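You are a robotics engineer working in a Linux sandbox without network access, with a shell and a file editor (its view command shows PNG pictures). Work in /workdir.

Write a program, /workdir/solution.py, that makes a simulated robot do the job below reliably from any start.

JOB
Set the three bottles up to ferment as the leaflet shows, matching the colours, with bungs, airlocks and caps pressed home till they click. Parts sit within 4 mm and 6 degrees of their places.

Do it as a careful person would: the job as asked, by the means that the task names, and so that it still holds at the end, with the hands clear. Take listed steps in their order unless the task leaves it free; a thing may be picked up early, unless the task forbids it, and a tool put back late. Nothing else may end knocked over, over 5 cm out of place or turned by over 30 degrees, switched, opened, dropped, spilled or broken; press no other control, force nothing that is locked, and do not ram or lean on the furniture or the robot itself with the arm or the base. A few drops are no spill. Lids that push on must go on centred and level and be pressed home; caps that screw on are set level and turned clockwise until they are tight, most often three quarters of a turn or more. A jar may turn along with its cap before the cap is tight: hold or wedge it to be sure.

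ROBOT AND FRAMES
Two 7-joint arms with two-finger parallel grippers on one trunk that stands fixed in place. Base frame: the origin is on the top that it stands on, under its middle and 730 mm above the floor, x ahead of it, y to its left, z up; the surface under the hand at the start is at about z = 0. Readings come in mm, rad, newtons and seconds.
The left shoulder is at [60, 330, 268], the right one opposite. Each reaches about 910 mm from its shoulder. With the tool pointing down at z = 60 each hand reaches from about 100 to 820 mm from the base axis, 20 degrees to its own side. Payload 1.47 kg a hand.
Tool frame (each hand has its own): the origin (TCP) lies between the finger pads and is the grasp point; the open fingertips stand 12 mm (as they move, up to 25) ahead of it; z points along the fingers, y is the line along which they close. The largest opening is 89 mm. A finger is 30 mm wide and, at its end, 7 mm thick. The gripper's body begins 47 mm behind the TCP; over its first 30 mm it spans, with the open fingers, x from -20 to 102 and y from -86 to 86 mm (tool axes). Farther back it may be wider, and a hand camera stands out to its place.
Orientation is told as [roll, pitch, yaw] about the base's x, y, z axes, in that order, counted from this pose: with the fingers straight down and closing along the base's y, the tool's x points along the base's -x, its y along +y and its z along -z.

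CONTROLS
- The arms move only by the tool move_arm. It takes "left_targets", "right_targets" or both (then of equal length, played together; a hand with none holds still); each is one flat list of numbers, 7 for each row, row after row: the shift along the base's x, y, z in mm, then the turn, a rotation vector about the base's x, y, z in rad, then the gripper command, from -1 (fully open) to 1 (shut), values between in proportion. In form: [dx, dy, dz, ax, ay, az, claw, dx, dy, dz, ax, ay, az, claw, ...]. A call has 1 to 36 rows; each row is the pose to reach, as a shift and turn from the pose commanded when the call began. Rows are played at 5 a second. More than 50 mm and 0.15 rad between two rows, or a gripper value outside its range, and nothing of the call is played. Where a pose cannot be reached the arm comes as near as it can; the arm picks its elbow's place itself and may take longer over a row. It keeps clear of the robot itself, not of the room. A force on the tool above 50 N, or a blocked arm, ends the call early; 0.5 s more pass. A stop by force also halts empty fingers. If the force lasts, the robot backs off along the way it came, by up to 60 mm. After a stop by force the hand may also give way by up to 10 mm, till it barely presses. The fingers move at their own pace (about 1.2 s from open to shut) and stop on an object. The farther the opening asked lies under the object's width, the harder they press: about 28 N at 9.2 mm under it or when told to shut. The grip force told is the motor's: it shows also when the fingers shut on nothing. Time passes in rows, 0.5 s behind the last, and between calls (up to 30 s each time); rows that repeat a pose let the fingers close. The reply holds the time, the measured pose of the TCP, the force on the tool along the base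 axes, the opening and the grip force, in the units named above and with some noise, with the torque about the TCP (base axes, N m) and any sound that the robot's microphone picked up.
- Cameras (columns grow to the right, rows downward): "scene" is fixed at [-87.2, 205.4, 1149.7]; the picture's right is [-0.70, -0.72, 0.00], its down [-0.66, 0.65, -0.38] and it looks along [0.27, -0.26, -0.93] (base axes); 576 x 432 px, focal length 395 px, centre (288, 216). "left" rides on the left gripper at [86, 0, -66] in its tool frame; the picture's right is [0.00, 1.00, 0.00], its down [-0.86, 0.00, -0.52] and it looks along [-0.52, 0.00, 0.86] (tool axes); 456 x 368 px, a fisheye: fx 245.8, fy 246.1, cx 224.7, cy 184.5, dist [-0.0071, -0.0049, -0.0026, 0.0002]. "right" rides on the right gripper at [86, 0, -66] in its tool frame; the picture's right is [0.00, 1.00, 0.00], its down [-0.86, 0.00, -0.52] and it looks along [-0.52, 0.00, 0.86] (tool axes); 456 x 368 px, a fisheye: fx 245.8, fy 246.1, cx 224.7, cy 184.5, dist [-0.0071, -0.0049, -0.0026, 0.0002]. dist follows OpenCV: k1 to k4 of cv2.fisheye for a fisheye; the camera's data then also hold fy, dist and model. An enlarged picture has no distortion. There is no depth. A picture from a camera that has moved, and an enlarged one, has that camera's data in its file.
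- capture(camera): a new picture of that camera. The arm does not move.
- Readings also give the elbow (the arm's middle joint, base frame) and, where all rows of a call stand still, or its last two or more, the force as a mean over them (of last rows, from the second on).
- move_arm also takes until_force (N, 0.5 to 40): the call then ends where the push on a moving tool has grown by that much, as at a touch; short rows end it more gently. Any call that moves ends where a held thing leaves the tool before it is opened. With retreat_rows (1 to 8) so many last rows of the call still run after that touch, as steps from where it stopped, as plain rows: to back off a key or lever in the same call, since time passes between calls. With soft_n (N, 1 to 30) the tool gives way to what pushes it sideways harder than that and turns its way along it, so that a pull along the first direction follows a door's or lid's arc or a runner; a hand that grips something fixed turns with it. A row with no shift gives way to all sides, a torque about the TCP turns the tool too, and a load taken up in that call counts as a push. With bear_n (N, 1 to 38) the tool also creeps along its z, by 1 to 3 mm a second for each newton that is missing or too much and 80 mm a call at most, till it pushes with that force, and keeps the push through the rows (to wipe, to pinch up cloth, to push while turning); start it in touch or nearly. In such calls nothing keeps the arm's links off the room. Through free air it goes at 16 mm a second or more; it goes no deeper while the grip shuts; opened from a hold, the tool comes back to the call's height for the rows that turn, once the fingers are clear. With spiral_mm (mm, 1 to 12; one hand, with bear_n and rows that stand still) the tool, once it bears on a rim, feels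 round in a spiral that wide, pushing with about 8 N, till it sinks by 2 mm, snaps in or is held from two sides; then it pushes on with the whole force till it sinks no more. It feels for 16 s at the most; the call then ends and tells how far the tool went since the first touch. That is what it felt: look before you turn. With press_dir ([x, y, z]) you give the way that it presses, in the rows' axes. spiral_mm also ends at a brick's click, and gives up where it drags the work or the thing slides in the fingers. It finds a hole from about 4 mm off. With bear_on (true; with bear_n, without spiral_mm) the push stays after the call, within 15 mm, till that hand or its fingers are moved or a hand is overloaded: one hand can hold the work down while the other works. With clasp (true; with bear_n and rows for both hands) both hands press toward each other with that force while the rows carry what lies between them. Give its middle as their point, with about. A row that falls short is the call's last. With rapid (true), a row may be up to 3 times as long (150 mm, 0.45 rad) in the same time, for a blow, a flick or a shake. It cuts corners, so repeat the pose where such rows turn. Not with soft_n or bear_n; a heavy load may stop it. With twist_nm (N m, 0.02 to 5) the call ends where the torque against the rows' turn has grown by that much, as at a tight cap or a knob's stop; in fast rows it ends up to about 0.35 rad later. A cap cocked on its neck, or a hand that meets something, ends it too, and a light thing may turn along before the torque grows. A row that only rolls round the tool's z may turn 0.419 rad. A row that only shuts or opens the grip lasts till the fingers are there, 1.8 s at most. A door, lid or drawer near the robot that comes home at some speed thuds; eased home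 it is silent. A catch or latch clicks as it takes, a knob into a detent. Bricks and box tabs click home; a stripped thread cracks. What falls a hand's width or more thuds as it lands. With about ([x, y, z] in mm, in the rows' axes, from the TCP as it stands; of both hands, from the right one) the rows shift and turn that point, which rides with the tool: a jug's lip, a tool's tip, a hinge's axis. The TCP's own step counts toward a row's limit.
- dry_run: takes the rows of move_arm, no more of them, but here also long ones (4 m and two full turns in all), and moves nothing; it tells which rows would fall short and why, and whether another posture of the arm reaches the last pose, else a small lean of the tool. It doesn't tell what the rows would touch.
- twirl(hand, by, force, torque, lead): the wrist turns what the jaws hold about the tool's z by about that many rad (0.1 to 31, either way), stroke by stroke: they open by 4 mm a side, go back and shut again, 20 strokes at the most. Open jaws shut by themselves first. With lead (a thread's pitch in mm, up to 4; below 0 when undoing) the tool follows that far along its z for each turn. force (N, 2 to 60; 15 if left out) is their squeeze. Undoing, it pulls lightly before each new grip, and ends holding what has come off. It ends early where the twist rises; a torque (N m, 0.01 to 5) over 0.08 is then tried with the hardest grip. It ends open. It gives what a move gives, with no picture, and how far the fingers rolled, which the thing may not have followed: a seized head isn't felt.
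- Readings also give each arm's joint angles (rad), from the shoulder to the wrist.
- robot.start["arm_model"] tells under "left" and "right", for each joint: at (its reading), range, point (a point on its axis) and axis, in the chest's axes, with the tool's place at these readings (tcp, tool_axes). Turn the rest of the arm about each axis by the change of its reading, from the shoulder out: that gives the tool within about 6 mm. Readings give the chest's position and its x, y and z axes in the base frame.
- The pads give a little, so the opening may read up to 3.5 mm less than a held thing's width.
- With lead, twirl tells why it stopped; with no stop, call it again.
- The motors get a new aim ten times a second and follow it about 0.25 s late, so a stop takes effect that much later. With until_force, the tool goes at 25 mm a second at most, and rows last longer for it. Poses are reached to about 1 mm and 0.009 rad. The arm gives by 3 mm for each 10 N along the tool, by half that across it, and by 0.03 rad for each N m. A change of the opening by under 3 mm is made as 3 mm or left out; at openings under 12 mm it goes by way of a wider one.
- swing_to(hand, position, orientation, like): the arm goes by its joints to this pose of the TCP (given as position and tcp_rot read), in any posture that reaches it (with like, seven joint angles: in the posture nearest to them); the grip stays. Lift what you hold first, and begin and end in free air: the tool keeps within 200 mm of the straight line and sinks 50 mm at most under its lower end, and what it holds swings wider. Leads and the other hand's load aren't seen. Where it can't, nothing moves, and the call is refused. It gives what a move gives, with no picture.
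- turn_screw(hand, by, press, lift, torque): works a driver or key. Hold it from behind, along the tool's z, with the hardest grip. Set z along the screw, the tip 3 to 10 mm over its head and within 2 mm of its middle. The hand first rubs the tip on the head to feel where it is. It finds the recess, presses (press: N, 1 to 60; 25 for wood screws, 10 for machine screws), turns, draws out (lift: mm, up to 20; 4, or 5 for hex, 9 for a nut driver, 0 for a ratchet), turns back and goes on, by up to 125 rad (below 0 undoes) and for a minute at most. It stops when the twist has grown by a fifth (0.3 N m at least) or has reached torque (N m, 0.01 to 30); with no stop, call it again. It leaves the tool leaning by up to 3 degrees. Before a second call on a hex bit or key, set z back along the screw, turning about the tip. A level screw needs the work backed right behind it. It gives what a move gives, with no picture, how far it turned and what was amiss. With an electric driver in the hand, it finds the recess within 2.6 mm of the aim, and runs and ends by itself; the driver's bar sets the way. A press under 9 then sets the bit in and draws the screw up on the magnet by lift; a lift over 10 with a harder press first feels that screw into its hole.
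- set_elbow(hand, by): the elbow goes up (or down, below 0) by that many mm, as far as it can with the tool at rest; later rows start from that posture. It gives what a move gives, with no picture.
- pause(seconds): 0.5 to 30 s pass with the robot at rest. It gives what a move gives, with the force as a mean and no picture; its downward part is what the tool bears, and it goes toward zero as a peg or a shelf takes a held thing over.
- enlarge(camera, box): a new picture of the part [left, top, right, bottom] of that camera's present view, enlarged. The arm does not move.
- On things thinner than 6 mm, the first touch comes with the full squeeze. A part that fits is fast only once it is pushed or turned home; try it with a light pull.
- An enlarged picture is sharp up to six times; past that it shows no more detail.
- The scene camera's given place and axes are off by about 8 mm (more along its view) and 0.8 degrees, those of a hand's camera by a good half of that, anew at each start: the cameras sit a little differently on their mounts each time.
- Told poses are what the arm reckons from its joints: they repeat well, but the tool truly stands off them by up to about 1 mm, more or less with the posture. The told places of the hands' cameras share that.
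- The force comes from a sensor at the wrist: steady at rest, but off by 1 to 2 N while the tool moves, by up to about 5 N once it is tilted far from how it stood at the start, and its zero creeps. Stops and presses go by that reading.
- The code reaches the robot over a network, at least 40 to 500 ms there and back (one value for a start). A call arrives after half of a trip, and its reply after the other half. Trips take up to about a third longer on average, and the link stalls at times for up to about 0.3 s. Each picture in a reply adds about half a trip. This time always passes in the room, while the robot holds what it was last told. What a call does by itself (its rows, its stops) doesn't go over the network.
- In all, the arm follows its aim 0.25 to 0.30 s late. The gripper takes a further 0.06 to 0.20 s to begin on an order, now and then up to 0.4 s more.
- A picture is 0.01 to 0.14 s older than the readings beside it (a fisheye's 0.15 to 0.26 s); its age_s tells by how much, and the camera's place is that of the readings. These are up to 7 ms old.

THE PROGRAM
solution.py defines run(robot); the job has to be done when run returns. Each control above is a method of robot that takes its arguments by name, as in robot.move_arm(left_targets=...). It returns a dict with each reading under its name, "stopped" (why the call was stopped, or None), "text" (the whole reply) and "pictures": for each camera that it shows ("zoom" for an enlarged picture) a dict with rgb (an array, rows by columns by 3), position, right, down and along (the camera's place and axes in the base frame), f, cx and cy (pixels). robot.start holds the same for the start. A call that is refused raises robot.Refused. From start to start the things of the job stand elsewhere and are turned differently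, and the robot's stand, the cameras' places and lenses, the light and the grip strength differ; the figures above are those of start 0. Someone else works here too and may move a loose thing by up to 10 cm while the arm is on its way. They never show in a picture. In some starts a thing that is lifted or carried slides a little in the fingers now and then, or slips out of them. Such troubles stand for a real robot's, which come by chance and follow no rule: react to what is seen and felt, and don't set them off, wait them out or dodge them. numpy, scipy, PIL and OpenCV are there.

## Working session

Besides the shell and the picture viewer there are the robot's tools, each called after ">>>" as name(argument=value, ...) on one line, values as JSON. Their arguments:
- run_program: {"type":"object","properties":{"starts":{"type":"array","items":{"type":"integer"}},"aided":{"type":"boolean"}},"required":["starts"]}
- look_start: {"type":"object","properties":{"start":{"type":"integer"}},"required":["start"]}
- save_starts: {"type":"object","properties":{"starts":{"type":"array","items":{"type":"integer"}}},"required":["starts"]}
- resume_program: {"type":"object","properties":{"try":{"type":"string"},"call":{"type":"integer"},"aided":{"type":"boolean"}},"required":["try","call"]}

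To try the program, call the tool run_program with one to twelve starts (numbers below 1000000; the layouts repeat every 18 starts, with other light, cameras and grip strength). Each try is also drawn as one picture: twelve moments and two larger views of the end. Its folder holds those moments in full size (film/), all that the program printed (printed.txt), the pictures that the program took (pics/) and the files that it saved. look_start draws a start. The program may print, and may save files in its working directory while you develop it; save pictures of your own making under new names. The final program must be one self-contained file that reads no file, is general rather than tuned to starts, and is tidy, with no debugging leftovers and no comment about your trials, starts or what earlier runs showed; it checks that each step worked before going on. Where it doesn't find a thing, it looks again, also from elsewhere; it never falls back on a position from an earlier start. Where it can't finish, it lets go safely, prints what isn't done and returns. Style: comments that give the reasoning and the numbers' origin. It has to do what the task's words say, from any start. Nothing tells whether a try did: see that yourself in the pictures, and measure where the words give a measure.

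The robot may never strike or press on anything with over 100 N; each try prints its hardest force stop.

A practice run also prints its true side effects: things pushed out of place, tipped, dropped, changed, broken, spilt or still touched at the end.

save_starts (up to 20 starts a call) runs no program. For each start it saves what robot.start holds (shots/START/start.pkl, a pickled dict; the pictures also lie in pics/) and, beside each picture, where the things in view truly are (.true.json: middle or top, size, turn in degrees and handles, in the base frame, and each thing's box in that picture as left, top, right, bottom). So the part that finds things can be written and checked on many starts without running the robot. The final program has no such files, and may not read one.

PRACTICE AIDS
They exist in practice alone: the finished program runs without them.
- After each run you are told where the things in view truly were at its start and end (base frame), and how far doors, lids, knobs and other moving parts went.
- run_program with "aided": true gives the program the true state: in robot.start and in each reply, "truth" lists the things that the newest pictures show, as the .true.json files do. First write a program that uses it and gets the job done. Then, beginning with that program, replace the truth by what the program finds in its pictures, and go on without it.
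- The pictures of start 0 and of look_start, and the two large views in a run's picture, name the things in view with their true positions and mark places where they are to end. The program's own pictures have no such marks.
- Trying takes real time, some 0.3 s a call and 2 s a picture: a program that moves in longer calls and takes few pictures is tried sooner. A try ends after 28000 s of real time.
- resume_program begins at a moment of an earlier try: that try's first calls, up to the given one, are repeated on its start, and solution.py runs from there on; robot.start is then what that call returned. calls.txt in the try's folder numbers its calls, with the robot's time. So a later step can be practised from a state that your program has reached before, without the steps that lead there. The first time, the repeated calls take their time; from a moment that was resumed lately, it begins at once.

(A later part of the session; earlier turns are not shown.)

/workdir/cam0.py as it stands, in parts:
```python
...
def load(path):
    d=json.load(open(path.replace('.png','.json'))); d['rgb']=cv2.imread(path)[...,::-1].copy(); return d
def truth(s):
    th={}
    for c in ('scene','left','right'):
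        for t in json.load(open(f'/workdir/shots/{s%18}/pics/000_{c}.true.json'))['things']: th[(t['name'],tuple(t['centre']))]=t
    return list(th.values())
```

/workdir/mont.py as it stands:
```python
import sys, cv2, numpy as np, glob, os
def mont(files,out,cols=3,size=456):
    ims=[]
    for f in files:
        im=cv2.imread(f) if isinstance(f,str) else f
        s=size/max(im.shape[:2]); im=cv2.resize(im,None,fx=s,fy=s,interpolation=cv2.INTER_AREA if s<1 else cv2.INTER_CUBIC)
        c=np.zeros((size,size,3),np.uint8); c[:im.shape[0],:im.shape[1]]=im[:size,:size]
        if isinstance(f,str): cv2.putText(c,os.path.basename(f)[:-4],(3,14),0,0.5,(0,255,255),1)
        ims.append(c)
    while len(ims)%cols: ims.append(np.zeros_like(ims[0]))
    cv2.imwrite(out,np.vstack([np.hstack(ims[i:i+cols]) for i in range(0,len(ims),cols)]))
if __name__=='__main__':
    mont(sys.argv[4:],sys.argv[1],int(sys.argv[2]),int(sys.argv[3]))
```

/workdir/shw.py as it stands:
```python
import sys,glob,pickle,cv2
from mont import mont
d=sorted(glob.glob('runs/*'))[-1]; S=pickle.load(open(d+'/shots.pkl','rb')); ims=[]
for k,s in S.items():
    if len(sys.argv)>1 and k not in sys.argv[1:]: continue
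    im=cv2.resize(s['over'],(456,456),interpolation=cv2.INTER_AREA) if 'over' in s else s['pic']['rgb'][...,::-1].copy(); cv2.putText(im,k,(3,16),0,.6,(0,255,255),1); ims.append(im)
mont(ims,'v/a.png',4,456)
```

```bash
cd /workdir && python3 shw.py && grep -a -v "^     " runs/013_start0/printed.txt | cut -c1-170 | head -30
```

```text
 t 141.9 cmd [ 276. -287.  130.] at [275.6, -286.9, 130.1] w 50.1 g 0.0 F [0.1, 0.0, 0.3] M [-0.02, 0.02, 0.0] {}
 t 143.0 cmd [ 276. -287.  130.] at [275.6, -286.9, 130.2] w 50.1 g 0.0 F [0.1, -0.2, 0.2] M [0.02, 0.02, 0.01] {}
FIT fl_pre [-0.78, -1.15, -0.11] [ 0.  0. -0.] [ 275.2 -288.2   -0.1] [0.0, -0.0, 1.0] 0.13 76
 t 146.6 cmd [ 275.2 -288.2   61.8] at [274.6, -288.7, 62.1] w 50.1 g 0.1 F [0.1, 0.0, 0.3] M [0.0, 0.03, 0.0] {}
grip t 148.1 cmd [ 275.2 -288.2   61.8] at [274.6, -288.7, 62.1] w 21.9 g 27.3 F [0.0, 0.1, 0.4] M [-0.02, 0.02, 0.0] {}
 t 150.6 cmd [ 275.2 -288.2  321.8] at [274.7, -288.3, 322.1] w 21.9 g 27.9 F [0.2, 0.0, 0.1] M [-0.02, 0.04, -0.01] {}
 t 155.9 cmd [339.1  54.7 316.2] at [338.8, 54.8, 316.3] w 21.9 g 27.9 F [0.2, 0.2, 0.2] M [-0.03, 0.04, -0.01] {}
FIT fl_hand [-2.57, 0.03, -0.35] [ 2.2  0.8 -0. ] [337.9  55.4 254. ] [0.014, -0.038, 0.999] 0.09 76
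ins t 159.7 cmd [340.2  55.1 265.9] at [340.0, 54.8, 266.2] w 21.9 g 27.9 F [0.1, 0.1, 0.2] M [-0.03, 0.03, 0.0] {}
 t 161.2 cmd [340.2  55.1 265.9] at [340.0, 54.8, 266.4] w 32.1 g 0.1 F [0.0, 0.0, 0.1] M [-0.02, 0.01, -0.01] {}
 t 162.2 cmd [340.2  55.1 315.9] at [339.7, 55.1, 316.4] w 32.1 g 0.1 F [0.3, -0.4, 0.4] M [0.06, 0.04, -0.02] {}
 t 163.9 cmd [340.2  55.1 315.9] at [339.8, 55.3, 316.4] w 60.0 g 0.0 F [0.2, 0.0, 0.2] M [-0.02, 0.04, -0.02] {}
 t 169.3 cmd [ 186. -169.  110.] at [185.4, -169.7, 110.6] w 66.0 g 0.1 F [0.4, 0.3, 0.2] M [-0.07, 0.06, 0.0] {}
 t 170.4 cmd [ 186. -169.  110.] at [185.4, -169.7, 110.6] w 66.0 g 0.1 F [0.3, 0.0, 0.2] M [-0.03, 0.04, 0.0] {}
FIT cap_pre [-0.93, -1.62, -0.06] [-0. -0.  0.] [ 185.1 -170.6   -0.1] [-0.0, 0.0, 1.0] 0.07 94
 t 175.1 cmd [ 185.1 -170.6   26.9] at [184.6, -171.0, 27.1] w 66.0 g 0.0 F [0.2, -0.1, 0.0] M [-0.01, 0.04, -0.01] {}
grip36 t 176.9 cmd [ 185.1 -170.6   26.9] at [184.6, -171.1, 27.1] w 38.7 g 15.6 F [0.3, 0.0, 0.4] M [-0.02, 0.02, -0.02] {}
grip t 178.3 cmd [ 185.1 -170.6   26.9] at [184.6, -171.1, 27.1] w 38.7 g 28.0 F [0.2, 0.1, 0.6] M [-0.04, 0.03, -0.01] {}
 t 181.0 cmd [ 185.1 -170.6  316.9] at [184.6, -170.8, 317.5] w 38.7 g 27.5 F [-0.2, 0.0, 0.2] M [-0.01, -0.02, -0.02] {}
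 t 185.8 cmd [339.8  54.2 281.3] at [339.8, 54.2, 281.3] w 38.7 g 27.1 F [0.2, 0.2, 0.3] M [-0.05, 0.02, -0.01] {}
FIT cap_hand [-2.04, 0.62, -0.78] [-0.7 -0.5  0. ] [338.2  55.3 253.4] [-0.008, 0.012, 1.0] 0.09 74
ins t 189.2 cmd [339.6  54.6 250.2] at [340.0, 55.0, 265.9] w 38.7 g 27.3 F [0.0, -0.2, 1.0] M [-0.01, 0.02, -0.01] {'stopped': "stopped in row 11 (right hand): the force
push t 190.9 cmd [340.   55.  263.9] at [339.9, 54.9, 265.8] w 38.7 g 26.9 F [0.6, 0.6, 3.5] M [-0.04, -0.04, 0.0] {}
push t 192.1 cmd [340.   55.  261.9] at [340.4, 55.3, 265.7] w 38.7 g 27.1 F [-0.8, -0.9, 6.9] M [-0.09, -0.09, -0.03] {}
push t 193.4 cmd [340.   55.  259.9] at [340.6, 55.3, 263.3] w 38.7 g 27.0 F [0.9, -0.1, 5.9] M [-0.05, -0.08, 0.0] {}
 t 194.4 cmd [340.   55.  264.9] at [339.4, 55.1, 265.2] w 38.7 g 27.4 F [0.6, 0.1, 0.3] M [0.0, 0.02, 0.0] {}
 t 195.8 cmd [340.   55.  264.9] at [339.4, 55.1, 265.2] w 54.9 g 0.0 F [0.3, -0.2, 0.1] M [0.03, 0.04, 0.0] {}
 t 196.8 cmd [340.   55.  304.9] at [339.1, 54.9, 304.7] w 54.9 g 0.1 F [0.1, 0.0, 0.1] M [-0.01, 0.02, -0.02] {}
 t 198.9 cmd [340.   55.  304.9] at [339.1, 55.0, 305.0] w 14.4 g 0.1 F [0.3, 0.0, 0.2] M [-0.02, 0.05, -0.01] {}
touch t 202.2 cmd [340.2  55.1 255. ] at [339.9, 55.2, 271.5] w 14.4 g 0.2 F [0.1, 0.0, 1.6] M [-0.03, 0.01, -0.02] {'stopped': "stopped in row 14 (right hand): the force
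```

View /workdir/v/a.png

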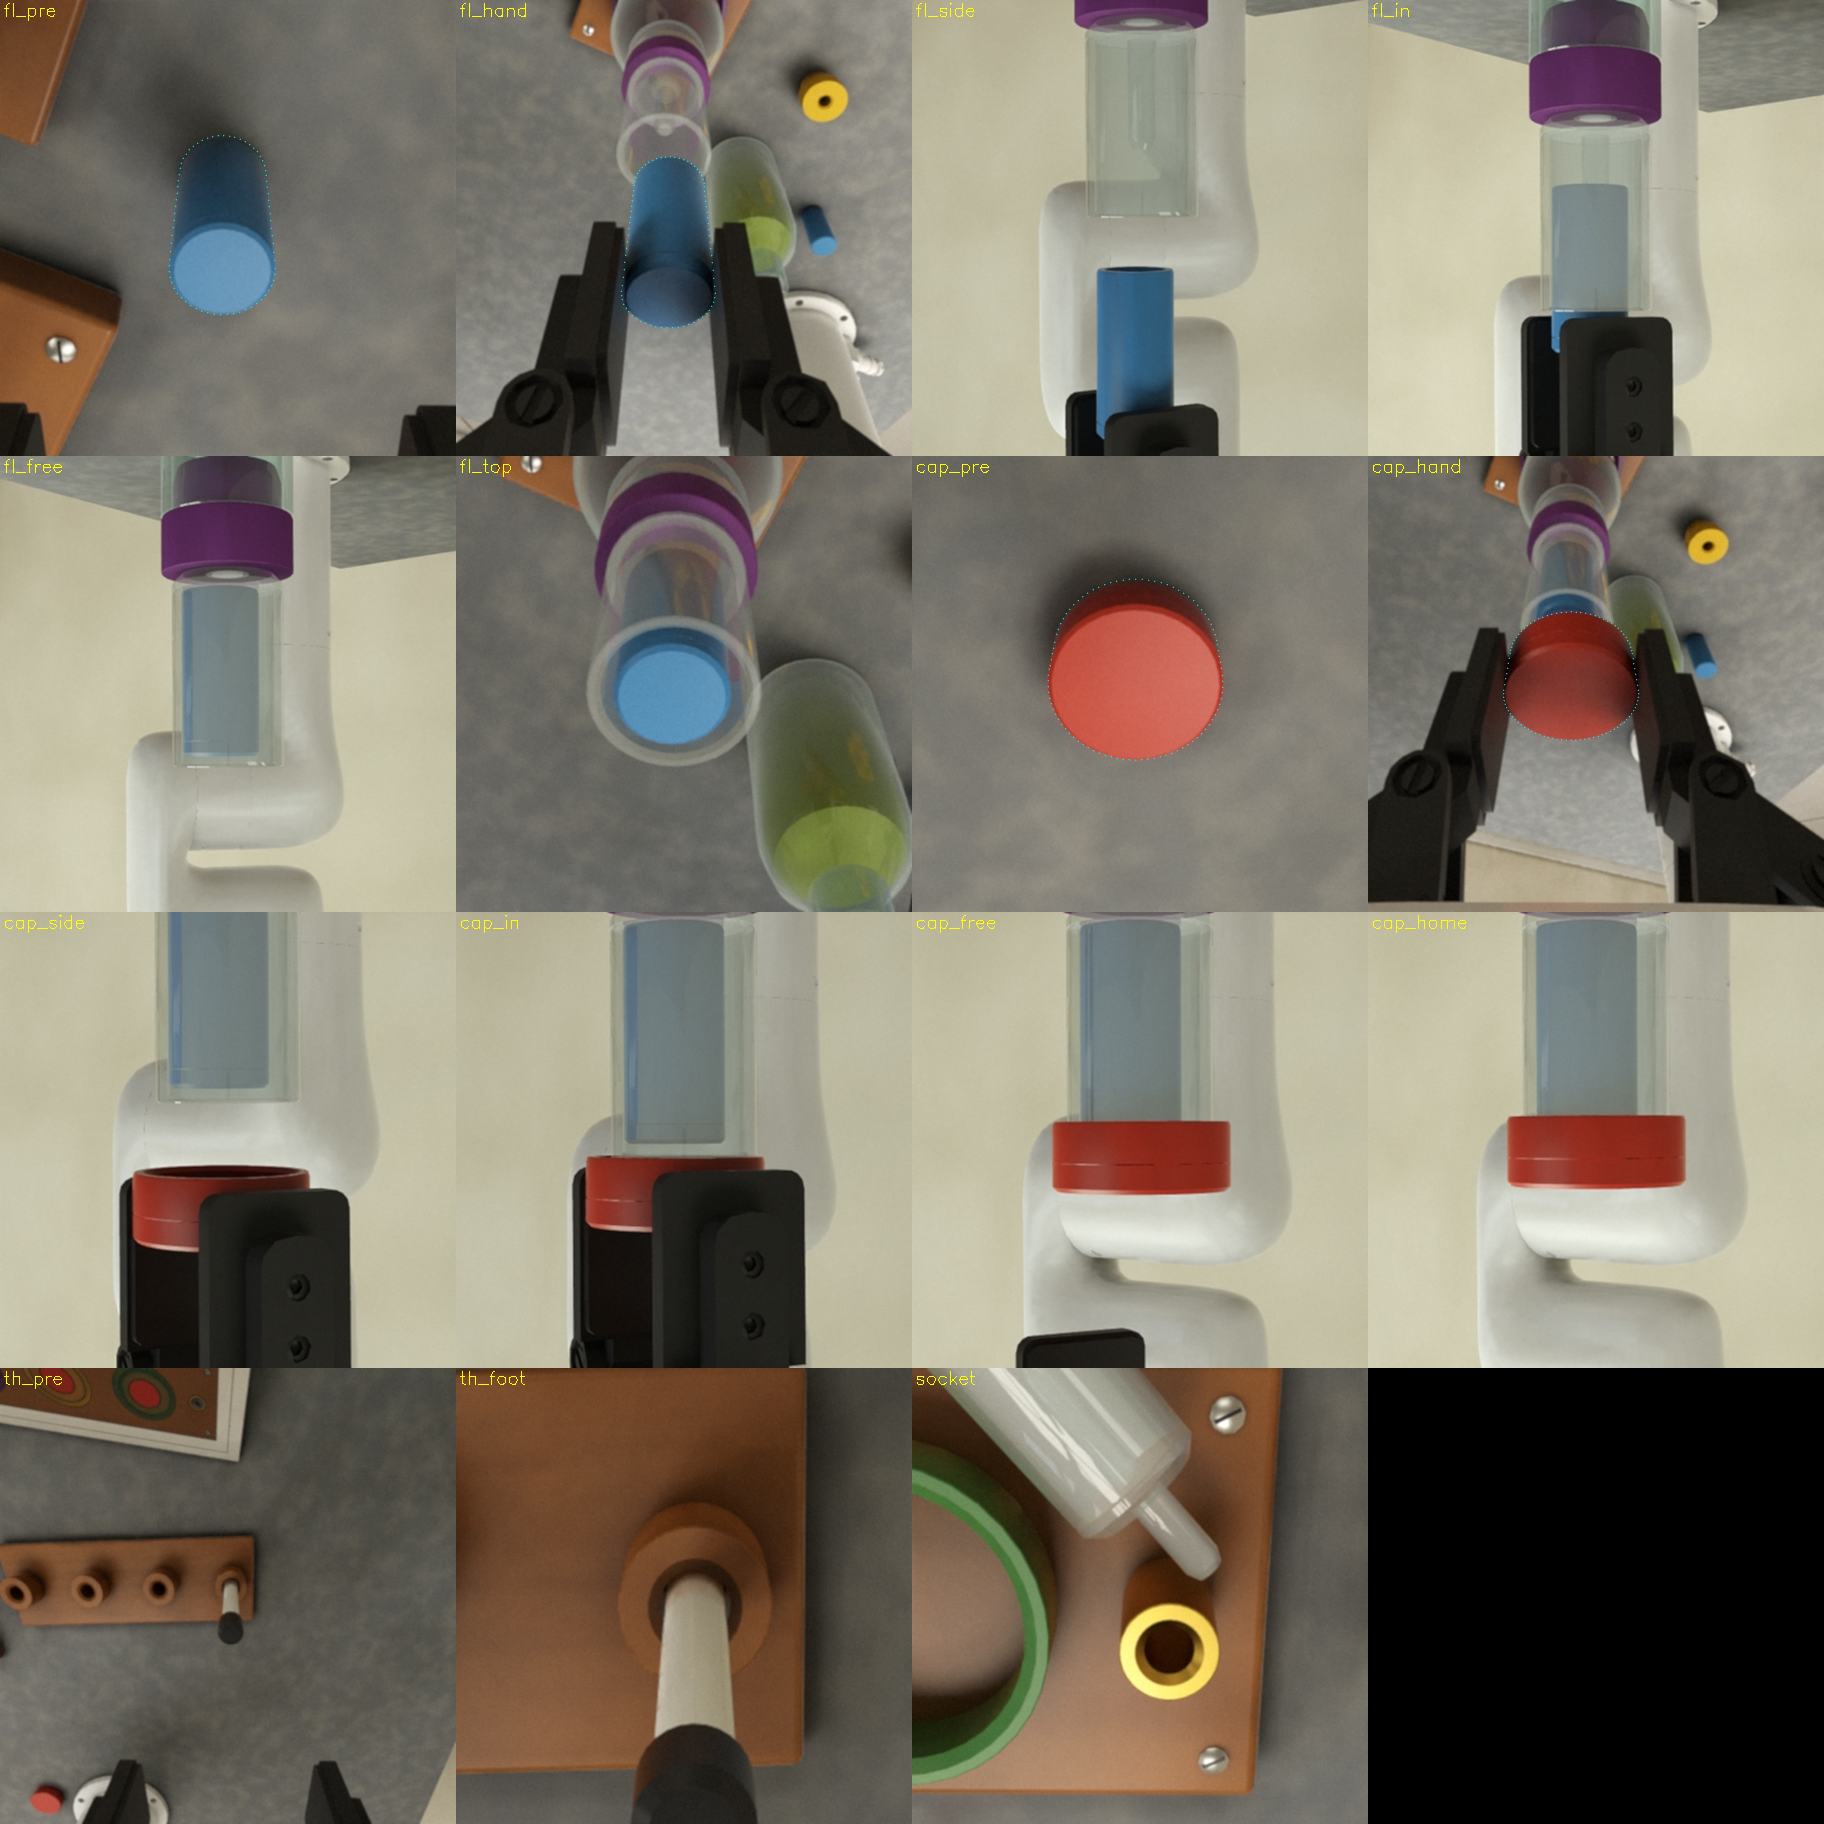

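```bash
cd /workdir
cat > t1.py <<'EOF'
import pickle,numpy as np,cv2
from cam0 import *
from mont import mont
np.set_printoptions(suppress=True,precision=2,linewidth=200)
S=pickle.load(open('shots/0/start.pkl','rb'))
for h in('left','right'):
    m=S['arm_model'][h]; print({k:np.array(v).round(2).tolist() for k,v in m.items()})
ims=[]
for s in range(18):
    S=pickle.load(open(f'shots/{s}/start.pkl','rb'))
    print(s,S['left_position'],S['right_position'],S['left_tcp_rot'],[ (t['name'],t['centre'],t.get('size'),t.get('turn')) for t in truth(s) if 'leaf' in t['name'] or 'therm' in t['name']])
    ims.append(cv2.resize(S['pictures']['scene']['rgb'][:360,40:520,::-1],(400,300),interpolation=cv2.INTER_AREA))
cv2.imwrite('v/a.png',np.vstack([np.hstack(ims[i:i+5]+[ims[0]*0]*(5-len(ims[i:i+5]))) for i in range(0,18,5)]))
EOF
python3 t1.py
```

```text
Traceback (most recent call last):
  File "/workdir/t1.py", line 7, in <module>
    m=S['arm_model'][h]; print({k:np.array(v).round(2).tolist() for k,v in m.items()})
                                  ~~~~~~~~~~~~~~~~~^^^
numpy._core._exceptions._UFuncOutputCastingError: Cannot cast ufunc 'multiply' output from dtype('float64') to dtype('bool') with casting rule 'same_kind'
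```

View /workdir/v/a.png

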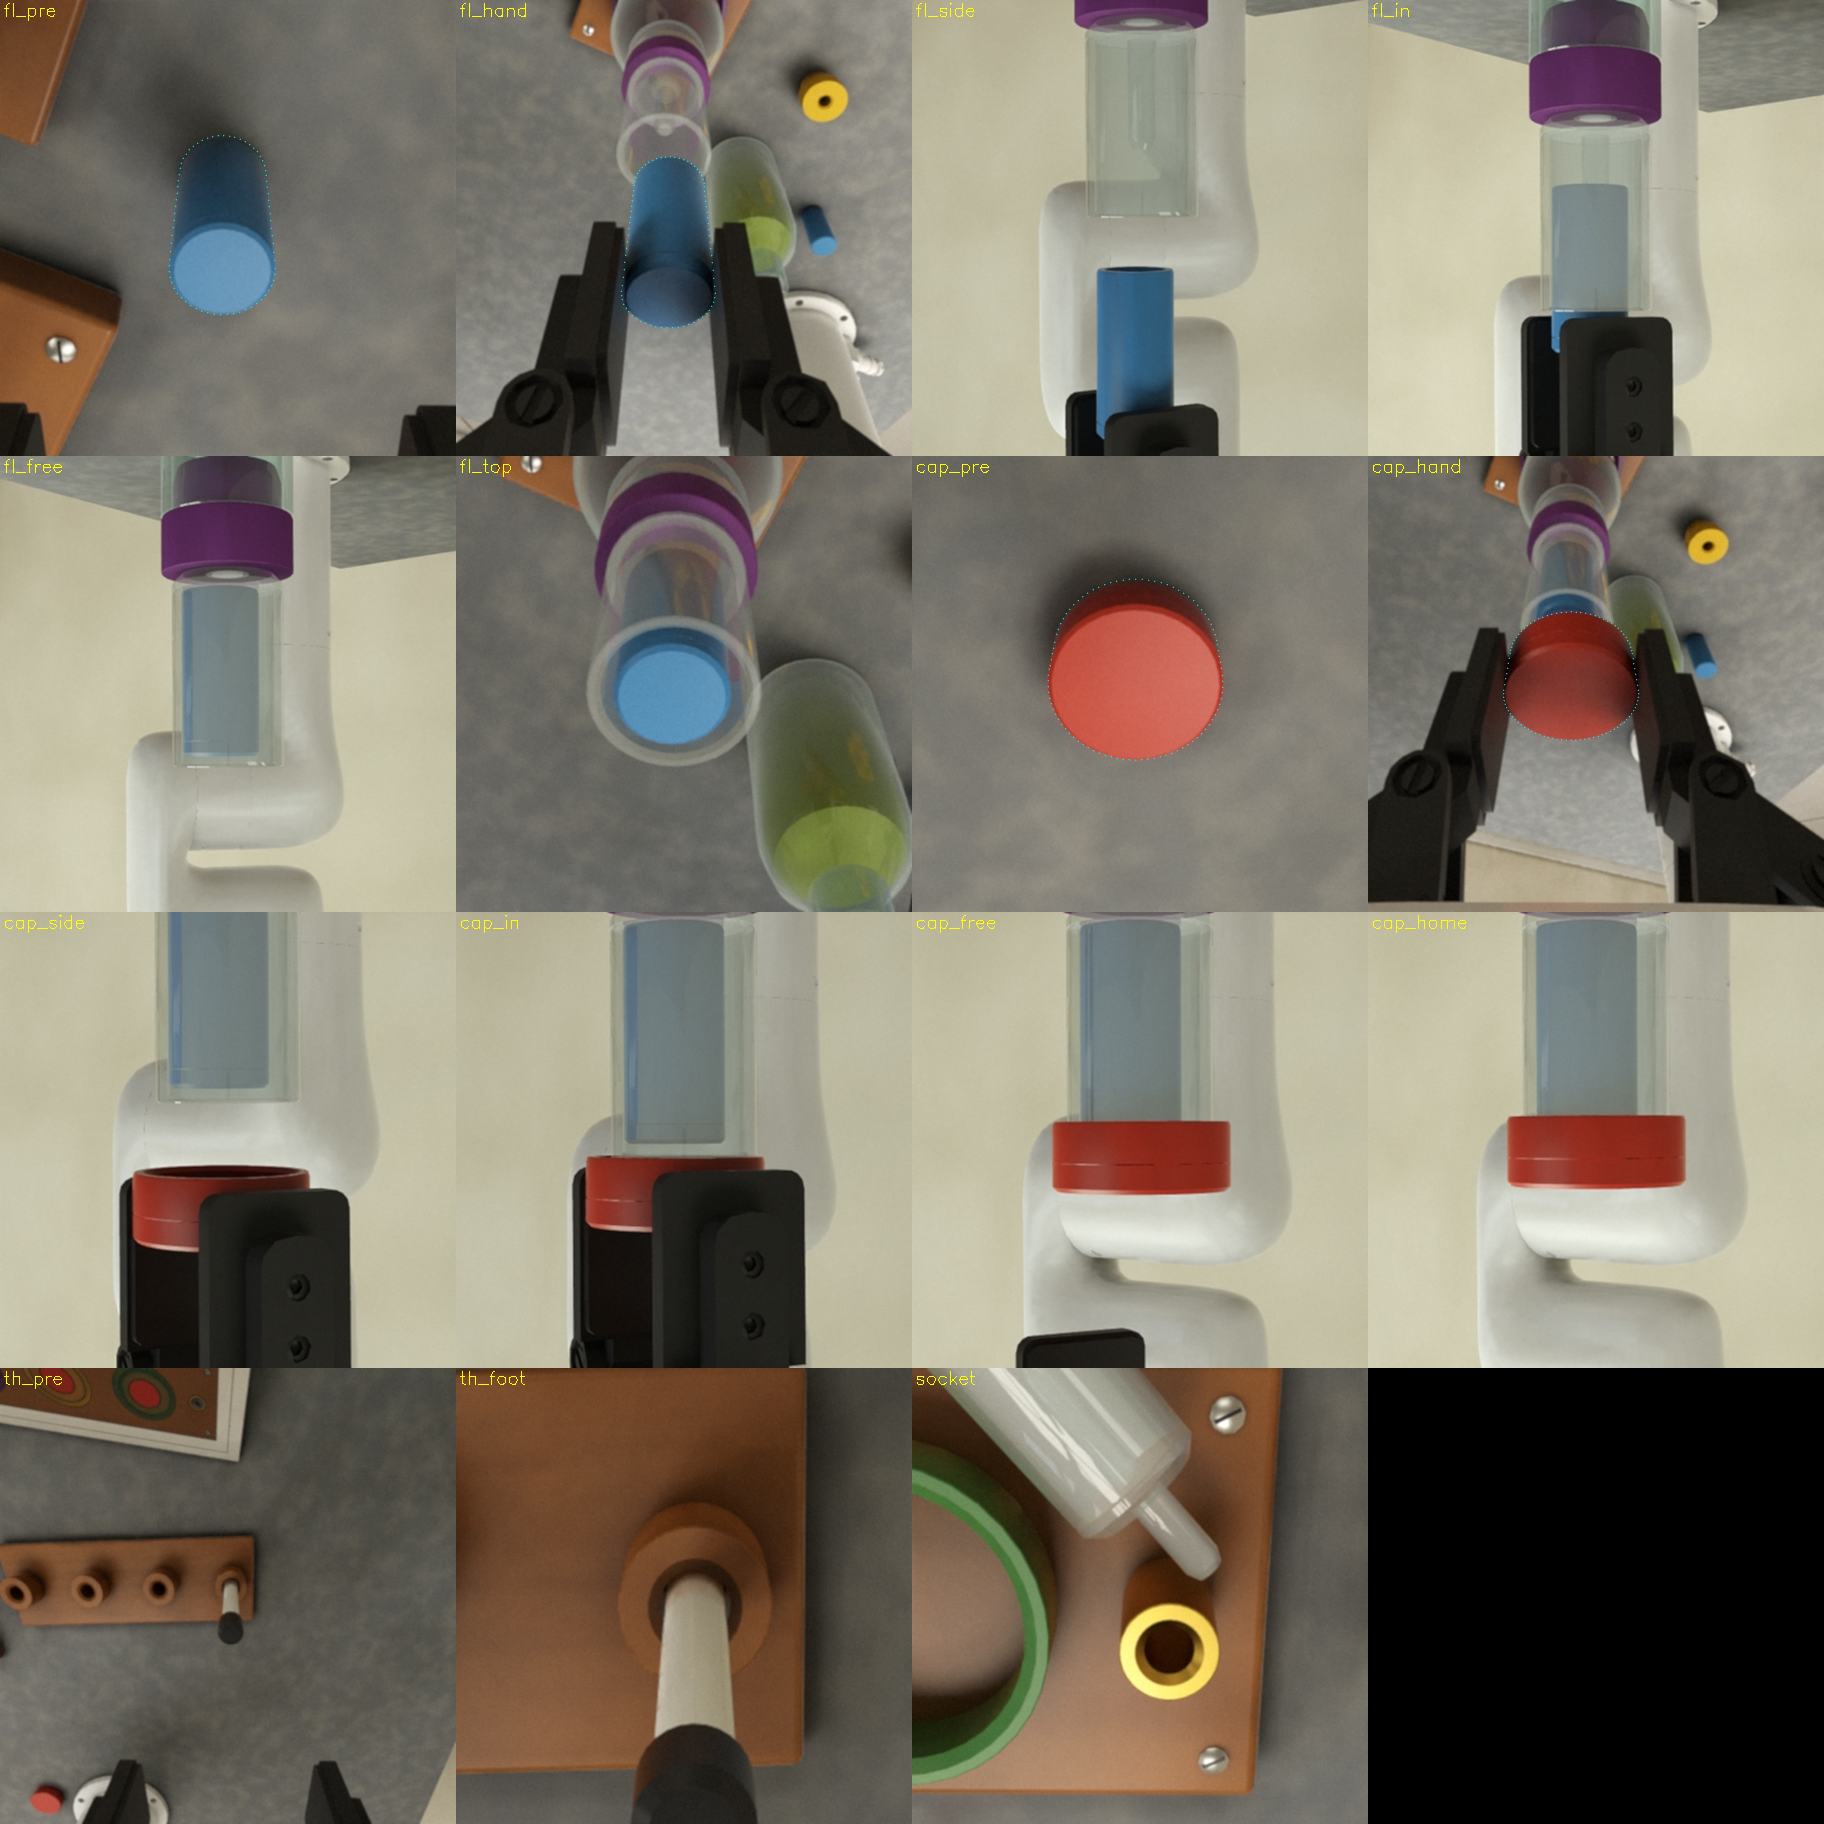

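```bash
cd /workdir && sed -i 's/np.array(v).round(2).tolist()/np.array(v,float).round(2).tolist()/' t1.py && python3 t1.py
```

```text
{'at': [0.39, 0.1, 0.25, 1.91, -0.03, 1.14, -2.49], 'range': [[-3.05, 3.05], [-2.02, 2.06], [-3.05, 3.05], [-0.05, 3.16], [-3.05, 3.05], [-1.66, 3.11], [-3.05, 3.05]], 'point': [[60.0, 330.0, 0.0], [60.0, 330.0, 0.0], [85.8, 319.4, 291.7], [127.5, 287.9, 286.9], [401.5, 80.1, 215.7], [401.5, 80.1, 215.7], [461.7, 33.8, 118.7]], 'axis': [[0.0, 0.0, -1.0], [0.38, 0.92, 0.0], [-0.09, 0.04, -1.0], [0.6, 0.8, -0.02], [-0.72, 0.55, 0.41], [0.61, 0.79, 0.0], [0.0, -0.0, 1.0]], 'slides': [0.0, 0.0, 0.0, 0.0, 0.0, 0.0, 0.0], 'tcp': [461.7, 33.9, -31.1], 'tool_axes': [[-1.0, -0.0, 0.0], [-0.0, 1.0, 0.0], [-0.0, 0.0, -1.0]]}
{'at': [-1.24, -0.31, 0.72, 2.03, 0.21, 1.35, 2.55], 'range': [[-3.05, 3.05], [-2.02, 2.06], [-3.05, 3.05], [-0.05, 3.16], [-3.05, 3.05], [-1.66, 3.11], [-3.05, 3.05]], 'point': [[60.0, -330.0, 0.0], [60.0, -330.0, 0.0], [30.6, -244.8, 278.8], [75.5, -269.0, 291.0], [376.0, -450.7, 290.7], [376.0, -450.7, 290.7], [439.3, -492.9, 193.7]], 'axis': [[0.0, 0.0, 1.0], [0.95, 0.33, 0.0], [-0.1, 0.29, 0.95], [0.51, 0.84, -0.2], [0.81, -0.54, -0.22], [0.56, 0.83, 0.0], [0.0, 0.0, -1.0]], 'slides': [0.0, 0.0, 0.0, 0.0, 0.0, 0.0, 0.0], 'tcp': [439.3, -492.9, 43.9], 'tool_axes': [[-1.0, 0.0, -0.0], [0.0, 1.0, 0.0], [0.0, 0.0, -1.0]]}
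0 [461.8, 33.7, 236.7] [439.1, -493.0, 311.8] [0.0, 0.0, 0.0] [('thermometer', [362.0, -478.0, 84.0], [14.0, 14.0, 143.0], None)]
1 [384.0, 77.5, 294.7] [390.2, -249.3, 330.1] [0.0, 0.0, 0.0] [('thermometer', [381.0, -341.0, 84.0], [14.0, 14.0, 143.0], None)]
2 [462.8, 7.7, 341.0] [380.3, -489.3, 361.2] [0.0, -0.001, 0.0] [('thermometer', [457.0, -439.0, 84.0], [14.0, 14.0, 143.0], None)]
3 [368.4, 133.8, 318.5] [367.2, -136.3, 355.4] [0.0, 0.0, 0.003] [('thermometer', [383.0, -268.0, 84.0], [14.0, 14.0, 143.0], None)]
4 [385.2, -70.9, 348.1] [424.8, -479.0, 337.2] [0.0, 0.0, 0.0] [('thermometer', [320.0, -430.0, 84.0], [14.0, 14.0, 143.0], None)]
5 [318.7, 37.2, 367.0] [453.1, -407.4, 285.1] [0.0, 0.0, 0.002] [('thermometer', [380.0, -425.0, 84.0], [14.0, 14.0, 143.0], None)]
6 [337.8, 197.7, 365.3] [375.2, -111.4, 354.3] [0.0, 0.0, 0.0] [('thermometer', [457.0, -351.0, 84.0], [14.0, 14.0, 143.0], None)]
7 [461.1, 34.2, 236.9] [416.0, -412.2, 283.8] [0.0, 0.0, 0.0] [('thermometer', [364.0, -447.0, 84.0], [14.0, 14.0, 143.0], None)]
8 [519.9, -3.8, 266.4] [412.0, -470.9, 270.3] [0.0, 0.0, 0.0] [('thermometer', [426.0, -480.0, 84.0], [14.0, 14.0, 143.0], None)]
9 [381.4, 261.7, 349.6] [385.7, -71.7, 363.0] [-0.002, 0.0, 0.0] [('thermometer', [280.0, -275.0, 84.0], [14.0, 14.0, 143.0], None)]
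10 [378.6, 266.6, 323.7] [379.0, -100.2, 299.1] [0.0, 0.002, 0.0] [('thermometer', [319.0, -222.0, 84.0], [14.0, 14.0, 143.0], None)]
11 [410.7, 213.6, 282.4] [346.6, -182.4, 349.0] [0.0, 0.0, 0.0] [('thermometer', [500.0, -319.0, 84.0], [14.0, 14.0, 143.0], None)]
12 [382.4, 84.3, 340.4] [418.7, -195.1, 290.7] [0.0, 0.0, 0.0] [('thermometer', [334.0, -216.0, 84.0], [14.0, 14.0, 143.0], None)]
13 [387.5, 56.4, 283.8] [366.5, -282.9, 331.3] [0.0, 0.0, -0.002] [('thermometer', [449.0, -431.0, 84.0], [14.0, 14.0, 143.0], None)]
14 [462.6, 16.0, 257.3] [369.8, -278.6, 323.2] [0.0, 0.0, 0.0] [('thermometer', [358.0, -424.0, 84.0], [14.0, 14.0, 143.0], None)]
15 [462.5, 20.4, 282.7] [438.3, -376.2, 308.3] [0.0, 0.0, 0.0] [('thermometer', [327.0, -417.0, 84.0], [14.0, 14.0, 143.0], None)]
16 [462.7, 16.5, 341.5] [370.1, -278.2, 310.7] [0.0, -0.002, 0.002] [('thermometer', [397.0, -467.0, 84.0], [14.0, 14.0, 143.0], None)]
17 [455.9, 77.5, 275.7] [410.2, -214.3, 264.5] [0.0, 0.0, -0.002] [('thermometer', [345.0, -321.0, 84.0], [14.0, 14.0, 143.0], None)]
```

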